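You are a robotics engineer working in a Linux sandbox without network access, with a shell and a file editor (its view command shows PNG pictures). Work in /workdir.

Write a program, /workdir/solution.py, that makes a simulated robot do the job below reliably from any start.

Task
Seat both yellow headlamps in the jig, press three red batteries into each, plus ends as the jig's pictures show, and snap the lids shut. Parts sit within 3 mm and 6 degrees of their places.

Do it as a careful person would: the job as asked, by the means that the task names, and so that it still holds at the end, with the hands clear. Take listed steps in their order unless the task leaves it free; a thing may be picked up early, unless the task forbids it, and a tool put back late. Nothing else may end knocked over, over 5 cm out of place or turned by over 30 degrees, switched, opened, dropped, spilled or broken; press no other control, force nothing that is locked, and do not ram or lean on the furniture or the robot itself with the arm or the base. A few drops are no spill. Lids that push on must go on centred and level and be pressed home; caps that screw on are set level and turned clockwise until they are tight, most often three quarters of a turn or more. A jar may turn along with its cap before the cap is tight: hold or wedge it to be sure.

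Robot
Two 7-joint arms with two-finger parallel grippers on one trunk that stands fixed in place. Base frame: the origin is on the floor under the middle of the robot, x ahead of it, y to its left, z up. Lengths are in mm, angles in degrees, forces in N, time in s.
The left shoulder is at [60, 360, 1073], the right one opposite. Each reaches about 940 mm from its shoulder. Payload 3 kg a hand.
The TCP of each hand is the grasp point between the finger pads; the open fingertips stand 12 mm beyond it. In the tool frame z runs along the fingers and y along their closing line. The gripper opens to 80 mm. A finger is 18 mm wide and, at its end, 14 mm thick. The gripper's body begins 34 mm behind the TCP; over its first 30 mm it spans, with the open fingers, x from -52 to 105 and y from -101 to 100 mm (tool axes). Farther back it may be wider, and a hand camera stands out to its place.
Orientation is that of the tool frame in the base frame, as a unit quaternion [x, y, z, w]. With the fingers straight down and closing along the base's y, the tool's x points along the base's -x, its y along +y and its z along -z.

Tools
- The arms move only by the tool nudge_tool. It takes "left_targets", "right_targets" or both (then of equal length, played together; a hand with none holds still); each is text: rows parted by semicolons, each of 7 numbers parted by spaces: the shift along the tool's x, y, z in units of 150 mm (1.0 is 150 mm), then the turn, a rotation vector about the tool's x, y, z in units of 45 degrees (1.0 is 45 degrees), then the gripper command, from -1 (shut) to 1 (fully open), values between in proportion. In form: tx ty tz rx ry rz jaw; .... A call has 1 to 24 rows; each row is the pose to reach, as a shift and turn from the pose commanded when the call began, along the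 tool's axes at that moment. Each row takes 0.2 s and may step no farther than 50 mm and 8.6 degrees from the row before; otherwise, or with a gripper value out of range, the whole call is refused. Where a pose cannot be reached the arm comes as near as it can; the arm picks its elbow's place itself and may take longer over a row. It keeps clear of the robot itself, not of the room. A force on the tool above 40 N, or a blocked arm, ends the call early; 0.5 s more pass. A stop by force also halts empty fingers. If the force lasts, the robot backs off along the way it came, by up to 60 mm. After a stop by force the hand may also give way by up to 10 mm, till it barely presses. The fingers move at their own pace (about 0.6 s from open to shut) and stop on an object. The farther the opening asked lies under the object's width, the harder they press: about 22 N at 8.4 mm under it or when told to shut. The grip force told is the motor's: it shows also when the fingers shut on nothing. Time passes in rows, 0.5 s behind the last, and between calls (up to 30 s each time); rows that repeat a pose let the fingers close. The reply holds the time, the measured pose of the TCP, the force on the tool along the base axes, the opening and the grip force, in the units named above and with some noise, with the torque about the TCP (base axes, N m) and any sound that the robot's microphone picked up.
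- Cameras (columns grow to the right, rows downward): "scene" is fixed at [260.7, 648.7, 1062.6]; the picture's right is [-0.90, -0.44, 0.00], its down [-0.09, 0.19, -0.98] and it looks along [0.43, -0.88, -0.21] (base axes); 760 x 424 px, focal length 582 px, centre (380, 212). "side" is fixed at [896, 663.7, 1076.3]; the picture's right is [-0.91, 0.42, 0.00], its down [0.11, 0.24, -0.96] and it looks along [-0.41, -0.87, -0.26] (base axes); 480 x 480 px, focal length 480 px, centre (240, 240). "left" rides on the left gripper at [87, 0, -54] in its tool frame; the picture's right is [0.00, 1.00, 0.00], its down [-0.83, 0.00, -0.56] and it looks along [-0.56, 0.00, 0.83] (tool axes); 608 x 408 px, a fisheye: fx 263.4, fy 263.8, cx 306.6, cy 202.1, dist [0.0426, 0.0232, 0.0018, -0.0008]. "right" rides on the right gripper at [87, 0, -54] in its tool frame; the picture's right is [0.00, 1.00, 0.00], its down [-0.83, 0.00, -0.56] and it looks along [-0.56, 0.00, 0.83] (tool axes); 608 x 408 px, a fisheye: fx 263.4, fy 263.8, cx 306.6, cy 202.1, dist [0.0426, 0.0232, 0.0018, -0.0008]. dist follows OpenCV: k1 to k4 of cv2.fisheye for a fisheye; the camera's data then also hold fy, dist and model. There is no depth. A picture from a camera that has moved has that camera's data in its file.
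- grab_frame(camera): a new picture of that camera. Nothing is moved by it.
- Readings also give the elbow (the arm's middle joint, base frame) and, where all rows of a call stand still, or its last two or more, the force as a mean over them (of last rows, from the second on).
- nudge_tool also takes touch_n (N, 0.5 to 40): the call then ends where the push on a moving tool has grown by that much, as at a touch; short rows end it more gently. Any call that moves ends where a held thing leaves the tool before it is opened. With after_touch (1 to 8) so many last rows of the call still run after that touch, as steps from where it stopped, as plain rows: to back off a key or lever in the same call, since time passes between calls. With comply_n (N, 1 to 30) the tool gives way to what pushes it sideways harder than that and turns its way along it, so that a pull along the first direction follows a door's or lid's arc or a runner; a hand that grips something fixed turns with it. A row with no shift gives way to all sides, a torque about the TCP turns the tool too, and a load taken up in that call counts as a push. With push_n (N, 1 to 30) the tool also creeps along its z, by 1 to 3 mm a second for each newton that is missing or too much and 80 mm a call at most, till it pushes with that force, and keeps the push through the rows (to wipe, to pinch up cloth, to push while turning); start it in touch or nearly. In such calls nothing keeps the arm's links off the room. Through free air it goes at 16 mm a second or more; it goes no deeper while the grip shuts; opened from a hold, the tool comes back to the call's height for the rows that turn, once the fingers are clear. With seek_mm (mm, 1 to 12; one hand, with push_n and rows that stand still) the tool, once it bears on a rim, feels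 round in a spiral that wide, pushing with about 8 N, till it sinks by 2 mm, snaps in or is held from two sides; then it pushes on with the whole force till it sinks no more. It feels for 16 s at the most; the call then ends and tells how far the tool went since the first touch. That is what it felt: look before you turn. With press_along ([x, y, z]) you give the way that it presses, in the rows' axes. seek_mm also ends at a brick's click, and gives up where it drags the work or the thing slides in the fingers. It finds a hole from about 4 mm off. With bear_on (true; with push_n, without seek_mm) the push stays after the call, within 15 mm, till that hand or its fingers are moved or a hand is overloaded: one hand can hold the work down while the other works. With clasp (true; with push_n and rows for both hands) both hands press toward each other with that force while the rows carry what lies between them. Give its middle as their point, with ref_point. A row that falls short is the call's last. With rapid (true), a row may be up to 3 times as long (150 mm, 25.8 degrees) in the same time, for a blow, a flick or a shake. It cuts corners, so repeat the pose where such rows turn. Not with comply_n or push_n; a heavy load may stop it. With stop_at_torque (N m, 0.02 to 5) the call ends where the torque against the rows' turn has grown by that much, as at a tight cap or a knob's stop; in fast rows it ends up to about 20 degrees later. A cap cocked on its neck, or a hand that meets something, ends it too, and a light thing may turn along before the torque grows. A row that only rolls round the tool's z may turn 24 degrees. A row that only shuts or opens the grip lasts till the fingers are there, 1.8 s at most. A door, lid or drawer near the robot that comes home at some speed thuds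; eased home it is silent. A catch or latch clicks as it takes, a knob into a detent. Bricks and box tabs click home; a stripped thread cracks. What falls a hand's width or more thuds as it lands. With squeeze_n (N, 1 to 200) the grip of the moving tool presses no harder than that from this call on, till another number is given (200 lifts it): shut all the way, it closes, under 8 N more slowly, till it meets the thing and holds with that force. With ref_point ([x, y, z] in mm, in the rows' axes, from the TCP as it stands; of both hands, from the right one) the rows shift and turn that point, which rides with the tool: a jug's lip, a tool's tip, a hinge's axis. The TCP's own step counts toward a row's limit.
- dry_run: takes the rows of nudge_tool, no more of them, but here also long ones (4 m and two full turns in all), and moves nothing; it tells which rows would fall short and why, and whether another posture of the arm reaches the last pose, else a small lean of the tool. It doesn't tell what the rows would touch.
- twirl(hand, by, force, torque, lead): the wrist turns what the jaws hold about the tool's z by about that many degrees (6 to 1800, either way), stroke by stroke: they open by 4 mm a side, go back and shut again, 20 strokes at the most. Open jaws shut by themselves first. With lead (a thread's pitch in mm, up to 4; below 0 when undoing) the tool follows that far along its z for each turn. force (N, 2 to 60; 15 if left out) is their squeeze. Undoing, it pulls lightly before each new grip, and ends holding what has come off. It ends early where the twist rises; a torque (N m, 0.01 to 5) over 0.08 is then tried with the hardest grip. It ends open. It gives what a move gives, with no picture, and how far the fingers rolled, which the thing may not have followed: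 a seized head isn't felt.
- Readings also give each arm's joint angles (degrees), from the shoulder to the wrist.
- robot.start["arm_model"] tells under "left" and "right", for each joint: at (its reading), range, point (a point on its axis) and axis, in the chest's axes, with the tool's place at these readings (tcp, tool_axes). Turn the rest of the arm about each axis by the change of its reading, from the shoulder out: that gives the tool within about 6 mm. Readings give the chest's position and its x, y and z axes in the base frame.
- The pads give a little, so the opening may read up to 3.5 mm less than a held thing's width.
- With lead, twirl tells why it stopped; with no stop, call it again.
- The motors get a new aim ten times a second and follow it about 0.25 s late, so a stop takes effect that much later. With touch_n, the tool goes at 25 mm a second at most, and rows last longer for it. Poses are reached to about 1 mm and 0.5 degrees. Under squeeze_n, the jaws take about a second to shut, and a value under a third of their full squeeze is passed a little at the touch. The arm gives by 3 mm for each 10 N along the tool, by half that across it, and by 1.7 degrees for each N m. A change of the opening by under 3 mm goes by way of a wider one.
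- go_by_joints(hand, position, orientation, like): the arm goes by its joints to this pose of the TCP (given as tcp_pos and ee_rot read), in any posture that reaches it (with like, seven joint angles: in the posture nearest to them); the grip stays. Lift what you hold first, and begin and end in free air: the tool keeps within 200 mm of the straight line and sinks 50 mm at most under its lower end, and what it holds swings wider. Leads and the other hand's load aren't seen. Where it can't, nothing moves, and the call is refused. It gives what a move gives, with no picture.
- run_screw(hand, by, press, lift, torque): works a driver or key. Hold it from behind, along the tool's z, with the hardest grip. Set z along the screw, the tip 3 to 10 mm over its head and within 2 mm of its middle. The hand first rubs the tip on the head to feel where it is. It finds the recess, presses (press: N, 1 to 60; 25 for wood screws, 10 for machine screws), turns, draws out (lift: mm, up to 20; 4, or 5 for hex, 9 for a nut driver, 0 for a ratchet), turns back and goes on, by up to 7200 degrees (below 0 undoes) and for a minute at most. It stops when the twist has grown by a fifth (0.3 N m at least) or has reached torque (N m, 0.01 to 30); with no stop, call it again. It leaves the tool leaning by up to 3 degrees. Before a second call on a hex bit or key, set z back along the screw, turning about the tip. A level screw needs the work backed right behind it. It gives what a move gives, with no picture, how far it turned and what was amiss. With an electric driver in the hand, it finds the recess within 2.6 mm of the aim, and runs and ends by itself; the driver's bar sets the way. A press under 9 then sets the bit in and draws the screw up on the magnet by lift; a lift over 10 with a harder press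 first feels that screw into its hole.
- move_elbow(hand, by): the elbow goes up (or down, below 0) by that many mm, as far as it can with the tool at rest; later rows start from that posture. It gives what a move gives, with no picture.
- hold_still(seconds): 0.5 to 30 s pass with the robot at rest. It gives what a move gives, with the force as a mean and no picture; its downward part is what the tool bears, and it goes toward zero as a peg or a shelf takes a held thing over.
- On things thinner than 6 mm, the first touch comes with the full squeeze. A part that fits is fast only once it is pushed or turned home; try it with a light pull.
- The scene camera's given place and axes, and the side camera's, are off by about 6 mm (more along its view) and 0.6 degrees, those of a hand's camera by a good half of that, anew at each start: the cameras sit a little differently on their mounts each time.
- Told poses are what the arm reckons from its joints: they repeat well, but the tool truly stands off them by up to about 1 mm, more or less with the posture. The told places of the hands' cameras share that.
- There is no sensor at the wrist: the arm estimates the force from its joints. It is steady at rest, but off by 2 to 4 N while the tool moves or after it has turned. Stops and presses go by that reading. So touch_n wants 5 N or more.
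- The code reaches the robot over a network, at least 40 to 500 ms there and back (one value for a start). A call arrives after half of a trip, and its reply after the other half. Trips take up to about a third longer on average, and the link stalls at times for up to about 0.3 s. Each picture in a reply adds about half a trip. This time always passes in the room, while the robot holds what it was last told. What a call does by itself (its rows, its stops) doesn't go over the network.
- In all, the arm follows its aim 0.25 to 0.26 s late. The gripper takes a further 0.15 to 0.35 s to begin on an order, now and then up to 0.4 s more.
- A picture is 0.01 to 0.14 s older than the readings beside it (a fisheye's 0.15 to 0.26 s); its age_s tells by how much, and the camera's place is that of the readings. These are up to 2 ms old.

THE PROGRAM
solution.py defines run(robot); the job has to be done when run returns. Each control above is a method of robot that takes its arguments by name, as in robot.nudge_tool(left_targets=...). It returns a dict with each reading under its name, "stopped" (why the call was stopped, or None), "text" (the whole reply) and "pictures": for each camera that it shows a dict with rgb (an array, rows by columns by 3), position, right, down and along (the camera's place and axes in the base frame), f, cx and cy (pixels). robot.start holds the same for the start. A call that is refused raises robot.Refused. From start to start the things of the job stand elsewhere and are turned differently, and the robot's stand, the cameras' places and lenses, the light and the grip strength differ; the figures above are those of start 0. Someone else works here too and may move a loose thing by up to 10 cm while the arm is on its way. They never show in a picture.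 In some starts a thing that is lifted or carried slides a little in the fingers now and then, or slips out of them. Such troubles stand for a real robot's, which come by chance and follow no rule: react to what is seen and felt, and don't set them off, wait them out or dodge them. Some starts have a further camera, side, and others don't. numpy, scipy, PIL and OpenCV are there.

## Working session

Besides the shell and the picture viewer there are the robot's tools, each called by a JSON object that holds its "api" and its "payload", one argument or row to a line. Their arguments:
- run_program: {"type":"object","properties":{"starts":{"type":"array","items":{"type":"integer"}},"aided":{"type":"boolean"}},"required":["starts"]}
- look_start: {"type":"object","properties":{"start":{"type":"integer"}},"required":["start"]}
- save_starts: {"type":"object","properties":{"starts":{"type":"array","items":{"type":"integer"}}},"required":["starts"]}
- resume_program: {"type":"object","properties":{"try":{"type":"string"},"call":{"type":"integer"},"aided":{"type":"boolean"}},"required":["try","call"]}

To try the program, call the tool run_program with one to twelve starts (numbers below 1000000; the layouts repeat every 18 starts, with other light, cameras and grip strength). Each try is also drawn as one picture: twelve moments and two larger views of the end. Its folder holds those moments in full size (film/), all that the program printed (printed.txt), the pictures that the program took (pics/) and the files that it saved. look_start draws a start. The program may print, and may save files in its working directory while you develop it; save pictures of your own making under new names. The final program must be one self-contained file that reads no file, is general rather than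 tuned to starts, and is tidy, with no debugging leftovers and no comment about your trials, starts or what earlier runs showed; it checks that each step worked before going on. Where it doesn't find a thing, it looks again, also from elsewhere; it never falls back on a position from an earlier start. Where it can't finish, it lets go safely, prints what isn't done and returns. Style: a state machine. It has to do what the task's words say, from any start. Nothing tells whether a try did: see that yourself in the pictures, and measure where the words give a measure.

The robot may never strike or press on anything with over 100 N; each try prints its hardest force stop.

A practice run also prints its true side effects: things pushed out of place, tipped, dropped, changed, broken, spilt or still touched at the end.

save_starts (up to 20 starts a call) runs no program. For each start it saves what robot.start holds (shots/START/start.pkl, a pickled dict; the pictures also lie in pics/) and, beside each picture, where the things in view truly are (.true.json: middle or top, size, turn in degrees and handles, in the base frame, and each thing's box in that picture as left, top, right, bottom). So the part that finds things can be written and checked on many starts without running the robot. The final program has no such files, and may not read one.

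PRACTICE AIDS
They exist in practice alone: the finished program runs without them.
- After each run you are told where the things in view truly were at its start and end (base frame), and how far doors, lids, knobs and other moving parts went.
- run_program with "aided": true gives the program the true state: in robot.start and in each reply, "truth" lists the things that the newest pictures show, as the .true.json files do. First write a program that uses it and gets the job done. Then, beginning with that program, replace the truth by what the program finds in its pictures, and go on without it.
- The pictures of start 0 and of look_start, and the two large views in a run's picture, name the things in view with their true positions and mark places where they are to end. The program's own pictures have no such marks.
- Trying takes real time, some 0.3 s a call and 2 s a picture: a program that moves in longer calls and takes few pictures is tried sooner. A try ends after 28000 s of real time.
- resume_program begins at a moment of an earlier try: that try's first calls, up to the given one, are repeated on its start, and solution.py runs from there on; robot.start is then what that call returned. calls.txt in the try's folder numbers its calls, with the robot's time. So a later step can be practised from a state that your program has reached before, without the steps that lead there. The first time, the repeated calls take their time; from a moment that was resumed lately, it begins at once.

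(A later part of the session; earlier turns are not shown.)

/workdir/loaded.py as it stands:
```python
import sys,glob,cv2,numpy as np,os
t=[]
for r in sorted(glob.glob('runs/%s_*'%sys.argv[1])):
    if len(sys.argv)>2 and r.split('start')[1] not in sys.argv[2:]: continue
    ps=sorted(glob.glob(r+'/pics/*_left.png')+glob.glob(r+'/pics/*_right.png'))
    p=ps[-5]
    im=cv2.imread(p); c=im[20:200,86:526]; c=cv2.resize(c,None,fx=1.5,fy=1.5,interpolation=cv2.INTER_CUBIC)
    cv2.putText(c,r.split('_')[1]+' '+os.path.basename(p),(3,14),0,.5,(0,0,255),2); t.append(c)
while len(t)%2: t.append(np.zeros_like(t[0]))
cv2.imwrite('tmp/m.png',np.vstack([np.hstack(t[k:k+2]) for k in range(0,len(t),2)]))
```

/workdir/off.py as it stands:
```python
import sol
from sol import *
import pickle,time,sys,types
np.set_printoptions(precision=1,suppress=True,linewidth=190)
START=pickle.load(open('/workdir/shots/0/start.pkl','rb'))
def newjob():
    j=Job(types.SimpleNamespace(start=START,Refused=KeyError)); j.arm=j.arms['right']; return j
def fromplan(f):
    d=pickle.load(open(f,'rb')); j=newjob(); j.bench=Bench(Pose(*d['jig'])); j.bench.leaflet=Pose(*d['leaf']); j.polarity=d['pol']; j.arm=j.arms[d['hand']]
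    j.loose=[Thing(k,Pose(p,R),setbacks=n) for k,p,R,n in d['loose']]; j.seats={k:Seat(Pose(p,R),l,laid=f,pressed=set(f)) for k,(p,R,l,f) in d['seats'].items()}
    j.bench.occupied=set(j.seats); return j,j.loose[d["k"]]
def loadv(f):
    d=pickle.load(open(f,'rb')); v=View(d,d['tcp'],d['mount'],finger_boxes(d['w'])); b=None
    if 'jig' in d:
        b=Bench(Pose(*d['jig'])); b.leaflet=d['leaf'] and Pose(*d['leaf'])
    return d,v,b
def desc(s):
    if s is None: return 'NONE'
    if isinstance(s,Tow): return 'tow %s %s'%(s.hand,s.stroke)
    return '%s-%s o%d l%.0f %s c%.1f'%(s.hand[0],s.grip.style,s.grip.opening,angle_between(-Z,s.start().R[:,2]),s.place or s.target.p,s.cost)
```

{"api": "run_program", "payload": {
  "starts": [13008,14017,15009,16018,17009,18004]
}}

```text
start 13008: the program ran to its end; ended at 614 s after 322 calls; force stops 0; side effects: none; picture: runs/030_start13008/film.png
truly, at the start (base frame, mm): winter headlamp middle [630.0, 189.0, 761.0], turned -89.0 degrees; lithium battery middle [610.0, -191.0, 752.0], turned 166.0 degrees; lithium battery middle [631.0, -138.0, 756.0], turned 30.0 degrees; lithium battery middle [768.0, -108.0, 756.0], turned 21.0 degrees; winter headlamp middle [758.0, 287.0, 750.0], turned 148.0 degrees; lithium battery middle [815.0, 82.0, 756.0], turned 54.0 degrees; lithium battery middle [603.0, -69.0, 745.0], turned -56.0 degrees; lithium battery middle [799.0, -276.0, 745.0], turned 167.0 degrees; battery contact spring middle [618.0, 212.0, 768.0], slid to -0.0 (shut 0.0, open 3.0); winter headlamp lid middle [589.0, 189.0, 768.0], turned to 180.0 degrees (shut 0.0, open 180.0); battery contact spring middle [642.0, 212.0, 768.0], slid to -0.0 (shut 0.0, open 3.0); headlamp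 button middle [651.0, 189.0, 760.0], slid to -0.0 (shut 0.0, open 2.0); headlamp button middle [747.0, 268.0, 749.0], slid to -0.0 (shut 0.0, open 2.0); winter headlamp lid middle [779.0, 322.0, 757.0], turned to 180.0 degrees (shut 0.0, open 180.0); lamp kit board middle [725.0, 0.0, 751.0], turned -90.0 degrees; lamp jig middle [718.0, 20.0, 762.0], turned -90.0 degrees
truly, at the end (base frame, mm): winter headlamp middle [738.0, -30.0, 777.0], turned 90.0 degrees; lithium battery middle [726.0, 70.0, 782.0], turned 90.0 degrees; lithium battery middle [738.0, 69.0, 782.0], turned -90.0 degrees; lithium battery middle [750.0, -29.0, 782.0], turned 90.0 degrees; winter headlamp middle [738.0, 69.0, 777.0], turned 90.0 degrees; lithium battery middle [738.0, -30.0, 782.0], turned -90.0 degrees; lithium battery middle [726.0, -29.0, 782.0], turned 90.0 degrees; lithium battery middle [750.0, 70.0, 782.0], turned 90.0 degrees
truly, parts that move: battery contact spring slides from 0 (shut) to 3 (open) mm: -0 at the start, -0 to 1.6 on the way, 1.4 at the end; winter headlamp lid turns from 0 (shut) to 180 (open) degrees: 180 at the start, 180 to 180 on the way, 180 at the end; headlamp button slides from 0 (shut) to 2 (open) mm: -0 at the start, -0 to -0 on the way, -0 at the end; winter headlamp lid turns from 0 (shut) to 180 (open) degrees: 180 at the start, 180 to 180 on the way, 180 at the end; winter headlamp lid turns from 0 (shut) to 180 (open) degrees: 180 at the start, 33.2 to 180 on the way, 33.2 at the end; winter headlamp lid turns from 0 (shut) to 180 (open) degrees: 180 at the start, 180 to 180 on the way, 180 at the end; winter headlamp lid turns from 0 (shut) to 180 (open) degrees: 180 at the start, 180 to 180 on the way, 180 at the end; winter headlamp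 lid turns from 0 (shut) to 180 (open) degrees: 180 at the start, 180 to 180 on the way, 180 at the end
A battery is moved to a handier spot.
A battery is moved to a handier spot.
A lamp is no longer where it was seen.
A headlamp is seated.
A headlamp is seated.
A battery is pressed in.
A battery is moved to a handier spot.
A battery is pressed in.
A battery is pressed in.
A battery is moved to a handier spot.
A battery is pressed in.
A battery is moved to a handier spot.
A battery is pressed in.
A battery is pressed in.
A lid is snapped shut.
A lid is snapped shut.
Both headlamps are loaded and shut.

start 14017: the program ran to its end; ended at 579 s after 308 calls; force stops 0; side effects: none; picture: runs/030_start14017/film.png
truly, at the start (base frame, mm): winter headlamp middle [641.0, 298.0, 761.0], turned 69.0 degrees; lithium battery middle [755.0, -234.0, 745.0], turned -86.0 degrees; lithium battery middle [674.0, -248.0, 745.0], turned 125.0 degrees; lithium battery middle [833.0, -222.0, 745.0], turned -101.0 degrees; winter headlamp middle [778.0, 321.0, 756.0], turned -171.0 degrees; lithium battery middle [584.0, 25.0, 745.0], turned -154.0 degrees; lithium battery middle [621.0, 113.0, 756.0], turned 155.0 degrees; lithium battery middle [633.0, -162.0, 756.0], turned 165.0 degrees; headlamp button middle [621.0, 306.0, 760.0], slid to -0.0 (shut 0.0, open 2.0); winter headlamp lid middle [679.0, 283.0, 768.0], turned to 180.0 degrees (shut 0.0, open 180.0); lamp jig middle [718.0, 70.0, 762.0], turned -90.0 degrees; lamp kit board middle [725.0, 50.0, 751.0], turned -90.0 degrees; headlamp button middle [781.0, 300.0, 761.0], slid to -0.0 (shut 0.0, open 2.0); winter headlamp lid middle [771.0, 361.0, 750.0], turned to 179.1 degrees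 (shut 0.0, open 180.0)
truly, at the end (base frame, mm): winter headlamp middle [736.0, 20.0, 777.0], turned 90.0 degrees; lithium battery middle [724.0, 120.0, 782.0], turned 90.0 degrees; lithium battery middle [736.0, 119.0, 782.0], turned -90.0 degrees; lithium battery middle [747.0, 120.0, 782.0], turned 90.0 degrees; winter headlamp middle [736.0, 120.0, 777.0], turned 90.0 degrees; lithium battery middle [724.0, 20.0, 782.0], turned 90.0 degrees; lithium battery middle [736.0, 19.0, 782.0], turned -90.0 degrees; lithium battery middle [747.0, 20.0, 782.0], turned 90.0 degrees; headlamp button middle [714.0, 120.0, 776.0], slid to -0.0 (shut 0.0, open 2.0); winter headlamp lid middle [735.0, 120.0, 792.0], turned to -0.0 degrees (shut 0.0, open 180.0); door middle [100.0, -622.0, 999.0], turned to 0.0 degrees (shut 0.0, open 100.0)
truly, parts that move: headlamp button slides from 0 (shut) to 2 (open) mm: -0 at the start, -0 to -0 on the way, -0 at the end; winter headlamp lid turns from 0 (shut) to 180 (open) degrees: 180 at the start, 180 to 180 on the way, 180 at the end; winter headlamp lid turns from 0 (shut) to 180 (open) degrees: 179.1 at the start, 179.1 to 179.1 on the way, 179.1 at the end; door turns from 0 (shut) to 100 (open) degrees: 0 at the start, 0 to 0 on the way, 0 at the end; battery contact spring slides from 0 (shut) to 3 (open) mm: -0 at the start, -0 to 1.6 on the way, 1.4 at the end; winter headlamp lid turns from 0 (shut) to 180 (open) degrees: 180 at the start, -0 to 180 on the way, -0 at the end; winter headlamp lid turns from 0 (shut) to 180 (open) degrees: 180 at the start, 180 to 180 on the way, 180 at the end; winter headlamp lid turns from 0 (shut) to 180 (open) degrees: 180 at the start, 180 to 180 on the way, 180 at the end
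A headlamp is seated.
A headlamp is seated.
A battery is moved to a handier spot.
A battery is pressed in.
A battery is moved to a handier spot.
A battery is pressed in.
A battery is moved to a handier spot.
A battery is pressed in.
A battery is pressed in.
A battery is moved to a handier spot.
A battery is pressed in.
A battery is pressed in.
A lid is snapped shut.
A lid is snapped shut.
Both headlamps are loaded and shut.

start 15009: the program ran to its end; ended at 470 s after 262 calls; force stops 0; side effects: none; picture: runs/030_start15009/film.png
truly, at the start (base frame, mm): winter headlamp middle [601.0, 137.0, 757.0], turned 63.0 degrees; lithium battery middle [684.0, -322.0, 756.0], turned -171.0 degrees; lithium battery middle [575.0, -247.0, 745.0], turned 177.0 degrees; lithium battery middle [589.0, -36.0, 745.0], turned 93.0 degrees; winter headlamp middle [796.0, 138.0, 761.0], turned 13.0 degrees; lithium battery middle [578.0, -119.0, 745.0], turned 71.0 degrees; lithium battery middle [627.0, -94.0, 756.0], turned -133.0 degrees; lithium battery middle [637.0, -311.0, 756.0], turned -104.0 degrees; battery contact spring middle [610.0, 158.0, 766.0], slid to -0.0 (shut 0.0, open 3.0); battery contact spring middle [579.0, 122.0, 757.0], slid to -0.0 (shut 0.0, open 3.0); headlamp button middle [583.0, 147.0, 750.0], slid to -0.0 (shut 0.0, open 2.0); battery contact spring middle [600.0, 111.0, 763.0], slid to -0.0 (shut 0.0, open 3.0); winter headlamp lid middle [635.0, 118.0, 773.0], turned to 180.0 degrees (shut 0.0, open 180.0); lamp kit board middle [725.0, -100.0, 751.0], turned -90.0 degrees; lamp jig middle [718.0, -80.0, 762.0], turned -90.0 degrees; headlamp button middle [791.0, 159.0, 760.0], slid to -0.0 (shut 0.0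, open 2.0)
truly, at the end (base frame, mm): winter headlamp middle [736.0, -129.0, 777.0], turned 90.0 degrees; lithium battery middle [723.0, -28.0, 782.0], turned 90.0 degrees; lithium battery middle [736.0, -29.0, 782.0], turned -90.0 degrees; lithium battery middle [747.0, -128.0, 782.0], turned 90.0 degrees; winter headlamp middle [736.0, -29.0, 777.0], turned 90.0 degrees; lithium battery middle [724.0, -128.0, 782.0], turned 90.0 degrees; lithium battery middle [736.0, -130.0, 782.0], turned -90.0 degrees; lithium battery middle [748.0, -28.0, 782.0], turned 90.0 degrees; headlamp button middle [714.0, -129.0, 776.0], slid to -0.0 (shut 0.0, open 2.0); winter headlamp lid middle [735.0, -129.0, 792.0], turned to -0.0 degrees (shut 0.0, open 180.0)
truly, parts that move: battery contact spring slides from 0 (shut) to 3 (open) mm: -0 at the start, -0 to 1.6 on the way, 1.4 at the end; headlamp button slides from 0 (shut) to 2 (open) mm: -0 at the start, -0 to -0 on the way, -0 at the end; winter headlamp lid turns from 0 (shut) to 180 (open) degrees: 180 at the start, -0 to 180 on the way, -0 at the end; winter headlamp lid turns from 0 (shut) to 180 (open) degrees: 180 at the start, 180 to 180 on the way, 180 at the end; winter headlamp lid turns from 0 (shut) to 180 (open) degrees: 180 at the start, 180 to 180 on the way, 180 at the end; winter headlamp lid turns from 0 (shut) to 180 (open) degrees: 180 at the start, 180 to 180 on the way, 180 at the end; winter headlamp lid turns from 0 (shut) to 180 (open) degrees: 180 at the start, 180 to 180 on the way, 180 at the end; winter headlamp lid turns from 0 (shut) to 180 (open) degrees: 180 at the start, 180 to 180 on the way, 180 at the end
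Drawing a lamp clear of its neighbours.
A headlamp is seated.
A headlamp is seated.
A battery is pressed in.
A battery is pressed in.
A battery is pressed in.
A battery is pressed in.
A battery is moved to a handier spot.
A battery is pressed in.
A battery is pressed in.
A lid is snapped shut.
A lid is snapped shut.
Both headlamps are loaded and shut.

start 16018: the program ran to its end; ended at 584 s after 291 calls; force stops 0; side effects: none; picture: runs/030_start16018/film.png
truly, at the start (base frame, mm): winter headlamp middle [605.0, 198.0, 758.0], turned -38.0 degrees; lithium battery middle [753.0, -260.0, 752.0], turned -67.0 degrees; lithium battery middle [601.0, -48.0, 745.0], turned 105.0 degrees; lithium battery middle [603.0, -145.0, 745.0], turned 110.0 degrees; winter headlamp middle [761.0, 188.0, 761.0], turned 90.0 degrees; lithium battery middle [849.0, -237.0, 745.0], turned -106.0 degrees; lithium battery middle [599.0, -207.0, 751.0], turned -16.0 degrees; lithium battery middle [824.0, -291.0, 745.0], turned -4.0 degrees; headlamp button middle [618.0, 215.0, 759.0], slid to -0.0 (shut 0.0, open 2.0); winter headlamp lid middle [579.0, 165.0, 758.0], turned to 180.0 degrees (shut 0.0, open 180.0); headlamp button middle [740.0, 188.0, 760.0], slid to -0.0 (shut 0.0, open 2.0); winter headlamp lid middle [802.0, 188.0, 768.0], turned to 180.0 degrees (shut 0.0, open 180.0); lamp jig middle [718.0, 20.0, 762.0], turned -90.0 degrees; lamp kit board middle [725.0, 0.0, 751.0], turned -90.0 degrees
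truly, at the end (base frame, mm): winter headlamp middle [736.0, 70.0, 777.0], turned 90.0 degrees; lithium battery middle [736.0, 69.0, 782.0], turned -90.0 degrees; lithium battery middle [735.0, -31.0, 782.0], turned -90.0 degrees; lithium battery middle [724.0, -29.0, 782.0], turned 90.0 degrees; winter headlamp middle [736.0, -30.0, 777.0], turned 90.0 degrees; lithium battery middle [724.0, 71.0, 782.0], turned 90.0 degrees; lithium battery middle [748.0, -29.0, 782.0], turned 90.0 degrees; lithium battery middle [747.0, 71.0, 782.0], turned 90.0 degrees
truly, parts that move: headlamp button slides from 0 (shut) to 2 (open) mm: -0 at the start, -0 to -0 on the way, -0 at the end; winter headlamp lid turns from 0 (shut) to 180 (open) degrees: 180 at the start, 180 to 180 on the way, 180 at the end; winter headlamp lid turns from 0 (shut) to 180 (open) degrees: 180 at the start, 180 to 180 on the way, 180 at the end; brown carton left bottom flap turns from 90 (shut) to 0 (open) degrees: 0 at the start, 0 to 0 on the way, 0 at the end; battery contact spring slides from 0 (shut) to 3 (open) mm: -0 at the start, -0 to 1.6 on the way, 1.4 at the end; winter headlamp lid turns from 0 (shut) to 180 (open) degrees: 180 at the start, 32 to 180 on the way, 32.3 at the end; winter headlamp lid turns from 0 (shut) to 180 (open) degrees: 180 at the start, 180 to 180 on the way, 180 at the end; winter headlamp lid turns from 0 (shut) to 180 (open) degrees: 180 at the start, 180 to 180 on the way, 180 at the end
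A headlamp is seated.
A headlamp is seated.
A battery is pressed in.
Drawing a battery clear of its neighbours.
A battery is pressed in.
A battery is moved to a handier spot.
A battery is pressed in.
A battery is moved to a handier spot.
A battery is pressed in.
A battery is pressed in.
A battery is pressed in.
A lid is snapped shut.
A lid is snapped shut.
Both headlamps are loaded and shut.

start 17009: the program ran to its end; ended at 614 s after 314 calls; force stops 0; side effects: none; picture: runs/030_start17009/film.png
truly, at the start (base frame, mm): winter headlamp middle [707.0, 187.0, 761.0], turned -67.0 degrees; lithium battery middle [732.0, -274.0, 745.0], turned 108.0 degrees; lithium battery middle [565.0, -16.0, 745.0], turned -59.0 degrees; lithium battery middle [596.0, -260.0, 745.0], turned -49.0 degrees; winter headlamp middle [561.0, 104.0, 750.0], turned 83.0 degrees; lithium battery middle [840.0, -247.0, 745.0], turned 60.0 degrees; lithium battery middle [563.0, -86.0, 745.0], turned -90.0 degrees; lithium battery middle [811.0, 98.0, 756.0], turned 78.0 degrees; headlamp button middle [540.0, 107.0, 749.0], slid to -0.0 (shut 0.0, open 2.0); battery contact spring middle [570.0, 80.0, 757.0], slid to -0.0 (shut 0.0, open 3.0); winter headlamp lid middle [602.0, 99.0, 757.0], turned to 180.0 degrees (shut 0.0, open 180.0); winter headlamp lid middle [669.0, 171.0, 768.0], turned to 180.0 degrees (shut 0.0, open 180.0); battery contact spring middle [716.0, 166.0, 768.0], slid to -0.0 (shut 0.0, open 3.0); lamp jig middle [718.0, 20.0, 762.0], turned -90.0 degrees; headlamp button middle [727.0, 195.0, 760.0], slid to -0.0 (shut 0.0, open 2.0); lamp kit board middle [725.0, 0.0, 751.0], turned -90.0 degrees
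truly, at the end (base frame, mm): winter headlamp middle [733.0, 71.0, 777.0], turned 89.0 degrees; lithium battery middle [721.0, 72.0, 782.0], turned 89.0 degrees; lithium battery middle [742.0, -29.0, 782.0], turned 88.0 degrees; lithium battery middle [745.0, 72.0, 782.0], turned 89.0 degrees; winter headlamp middle [730.0, -29.0, 777.0], turned 88.0 degrees; lithium battery middle [718.0, -28.0, 782.0], turned 88.0 degrees; lithium battery middle [733.0, 71.0, 782.0], turned -91.0 degrees; lithium battery middle [730.0, -30.0, 782.0], turned -92.0 degrees
truly, parts that move: headlamp button slides from 0 (shut) to 2 (open) mm: -0 at the start, -0 to -0 on the way, -0 at the end; battery contact spring slides from 0 (shut) to 3 (open) mm: -0 at the start, -0 to 1.6 on the way, 1.4 at the end; winter headlamp lid turns from 0 (shut) to 180 (open) degrees: 180 at the start, 180 to 180 on the way, 180 at the end; winter headlamp lid turns from 0 (shut) to 180 (open) degrees: 180 at the start, 180 to 180 on the way, 180 at the end; winter headlamp lid turns from 0 (shut) to 180 (open) degrees: 180 at the start, -0 to 180 on the way, 28.3 at the end; winter headlamp lid turns from 0 (shut) to 180 (open) degrees: 180 at the start, 180 to 180 on the way, 180 at the end; winter headlamp lid turns from 0 (shut) to 180 (open) degrees: 180 at the start, 180 to 180 on the way, 180 at the end; winter headlamp lid turns from 0 (shut) to 180 (open) degrees: 180 at the start, 180 to 180 on the way, 180 at the end
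A battery is moved to a handier spot.
A headlamp is seated.
A headlamp is seated.
A battery is pressed in.
Drawing a battery clear of its neighbours.
A battery is moved to a handier spot.
A battery is pressed in.
A battery is pressed in.
A battery is pressed in.
A battery is moved to a handier spot.
A battery is pressed in.
A battery is pressed in.
A lid is snapped shut.
A lid is snapped shut.
Both headlamps are loaded and shut.

start 18004: the program ran to its end; ended at 523 s after 256 calls; force stops 0; side effects: none; picture: runs/030_start18004/film.png
truly, at the start (base frame, mm): winter headlamp middle [644.0, 279.0, 756.0], turned 63.0 degrees; lithium battery middle [661.0, -298.0, 745.0], turned -28.0 degrees; lithium battery middle [563.0, 53.0, 745.0], turned -176.0 degrees; lithium battery middle [600.0, -120.0, 745.0], turned 82.0 degrees; winter headlamp middle [823.0, 258.0, 759.0], turned -159.0 degrees; lithium battery middle [705.0, -159.0, 756.0], turned 142.0 degrees; lithium battery middle [601.0, -266.0, 745.0], turned -51.0 degrees; lithium battery middle [623.0, -175.0, 756.0], turned 53.0 degrees; headlamp button middle [625.0, 289.0, 755.0], slid to -0.0 (shut 0.0, open 2.0); winter headlamp lid middle [682.0, 262.0, 763.0], turned to 180.0 degrees (shut 0.0, open 180.0); lamp jig middle [718.0, 20.0, 762.0], turned -90.0 degrees; lamp kit board middle [725.0, 0.0, 751.0], turned -90.0 degrees
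truly, at the end (base frame, mm): winter headlamp middle [735.0, 71.0, 777.0], turned 90.0 degrees; lithium battery middle [747.0, 72.0, 782.0], turned 90.0 degrees; lithium battery middle [736.0, -30.0, 782.0], turned -90.0 degrees; lithium battery middle [748.0, -28.0, 782.0], turned 90.0 degrees; winter headlamp middle [736.0, -29.0, 777.0], turned 90.0 degrees; lithium battery middle [724.0, -28.0, 782.0], turned 90.0 degrees; lithium battery middle [724.0, 72.0, 782.0], turned 90.0 degrees; lithium battery middle [735.0, 71.0, 782.0], turned -90.0 degrees
truly, parts that move: headlamp button slides from 0 (shut) to 2 (open) mm: -0 at the start, -0 to -0 on the way, -0 at the end; winter headlamp lid turns from 0 (shut) to 180 (open) degrees: 180 at the start, -0 to 180 on the way, -0 at the end; winter headlamp lid turns from 0 (shut) to 180 (open) degrees: 180 at the start, 180 to 180 on the way, 180 at the end; winter headlamp lid turns from 0 (shut) to 180 (open) degrees: 179.7 at the start, 179.4 to 179.7 on the way, 179.4 at the end; battery contact spring slides from 0 (shut) to 3 (open) mm: -0 at the start, -0 to 1.6 on the way, 1.4 at the end; winter headlamp lid turns from 0 (shut) to 180 (open) degrees: 179.4 at the start, 179.4 to 179.4 on the way, 179.4 at the end; winter headlamp lid turns from 0 (shut) to 180 (open) degrees: 179.8 at the start, 179.8 to 179.9 on the way, 179.9 at the end; winter headlamp lid turns from 0 (shut) to 180 (open) degrees: 180 at the start, 180 to 180 on the way, 180 at the end
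A headlamp is seated.
A headlamp is seated.
A battery is pressed in.
A battery is moved to a handier spot.
A battery is pressed in.
A battery is pressed in.
A battery is pressed in.
A battery is pressed in.
A battery is pressed in.
A lid is snapped shut.
A lid is snapped shut.
Both headlamps are loaded and shut.
```

```bash
cd /workdir && ls && cmp solution.py final_v3.py && python loaded.py 030 && cp tmp/m.png tmp/loaded030.png
```

```text
__pycache__
build.py
cal0.py
closeups.py
devhook.py
devlib.py
dv.py
e1.py
e2.py
e3.py
e4.py
e5.py
e6.py
ed.py
endsheet.py
endtruth.py
exp.py
fault1.py
fault2.py
fault3.py
final_v2.py
final_v3.py
geo.py
hook.py
lg.sh
loaded.py
ls.sh
mont.py
off.py
pics
play.py
probe.py
replay.py
runs
seatstat.py
seq.py
shots
slides.py
sol.py
solution.py
src
src_bak
src_v2
start0
t1.py
t10.py
t11.py
t12.py
t13.py
t14.py
t15.py
t2.py
t3.py
t30.py
t31.py
t32.py
t33.py
t34.py
t35.py
t36.py
t4.py
t5.py
t6.py
t7.py
t7b.py
t8.py
t9.py
tmp
trk.py
```

View /workdir/tmp/loaded030.png

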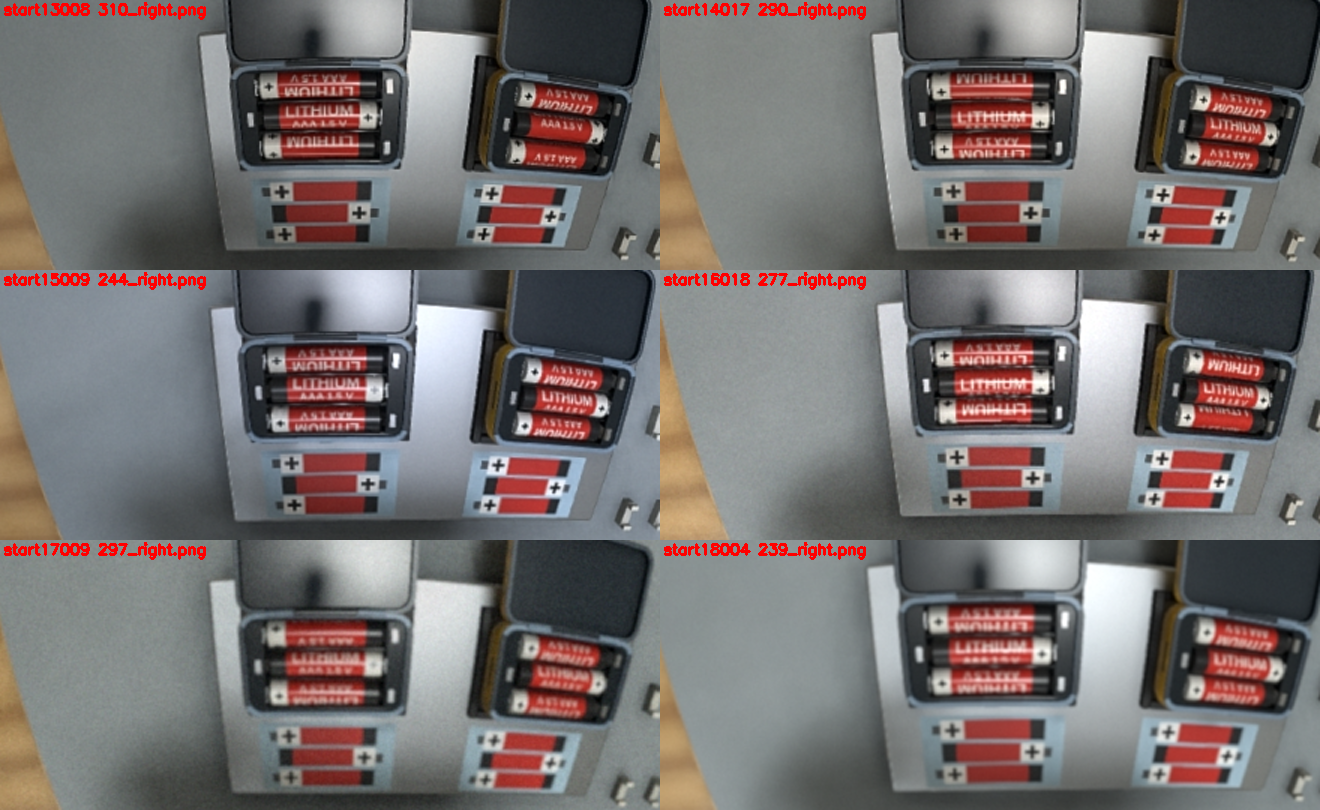

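```bash
cd /workdir && cat loaded.py closeups.py replay.py && wc -l solution.py
```

```text
import sys,glob,cv2,numpy as np,os
t=[]
for r in sorted(glob.glob('runs/%s_*'%sys.argv[1])):
    if len(sys.argv)>2 and r.split('start')[1] not in sys.argv[2:]: continue
    ps=sorted(glob.glob(r+'/pics/*_left.png')+glob.glob(r+'/pics/*_right.png'))
    p=ps[-5]
    im=cv2.imread(p); c=im[20:200,86:526]; c=cv2.resize(c,None,fx=1.5,fy=1.5,interpolation=cv2.INTER_CUBIC)
    cv2.putText(c,r.split('_')[1]+' '+os.path.basename(p),(3,14),0,.5,(0,0,255),2); t.append(c)
while len(t)%2: t.append(np.zeros_like(t[0]))
cv2.imwrite('tmp/m.png',np.vstack([np.hstack(t[k:k+2]) for k in range(0,len(t),2)]))
import sys,glob,cv2,numpy as np,os
rows=[]
for r in sorted(glob.glob('runs/%s_*'%sys.argv[1])):
    if len(sys.argv)>2 and r.split('start')[1] not in sys.argv[2:]: continue
    ps=sorted(glob.glob(r+'/pics/*_left.png')+glob.glob(r+'/pics/*_right.png'))
    sel=[ps[-5],ps[-3],ps[-1]]
    t=[]
    for p,w in zip(sel,(300,300,300)):
        im=cv2.imread(p); c=cv2.getRectSubPix(im,(w,w*2//3),(306,202)); c=cv2.resize(c,(420,280),interpolation=cv2.INTER_CUBIC)
        cv2.putText(c,r.split('_')[1]+' '+os.path.basename(p),(3,14),0,.5,(0,0,255),2); t.append(c)
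    rows.append(np.hstack(t))
cv2.imwrite('tmp/m.png',np.vstack(rows[:3])); 
if len(rows)>3: cv2.imwrite('tmp/m2.png',np.vstack(rows[3:6]))
from off import *
import json,glob
from PIL import Image
def pic(run,n):
    f=glob.glob('/workdir/runs/%s/pics/%03d_*t.png'%(run,n))[0]; d=json.load(open(f[:-4]+'.json')); d['rgb']=np.array(Image.open(f).convert('RGB')); return d
def rview(run,n,mount,w,off):
    d=pic(run,n); u,_,vt=np.linalg.svd(np.array([d[k] for k in('right','down','along')],float).T); R=u@vt@CAMERA_MOUNT.R.T
    return View(d,np.array(d['position'])-R@off,mount,finger_boxes(w))
1882 solution.py
```

```bash
cd /workdir && python closeups.py 030 && python - <<E
import cv2,numpy as np
a=cv2.imread('tmp/m.png');b=cv2.imread('tmp/m2.png')
cv2.imwrite('tmp/lids030.png',np.vstack([a,b]))
E
```

```text
(no output)
```

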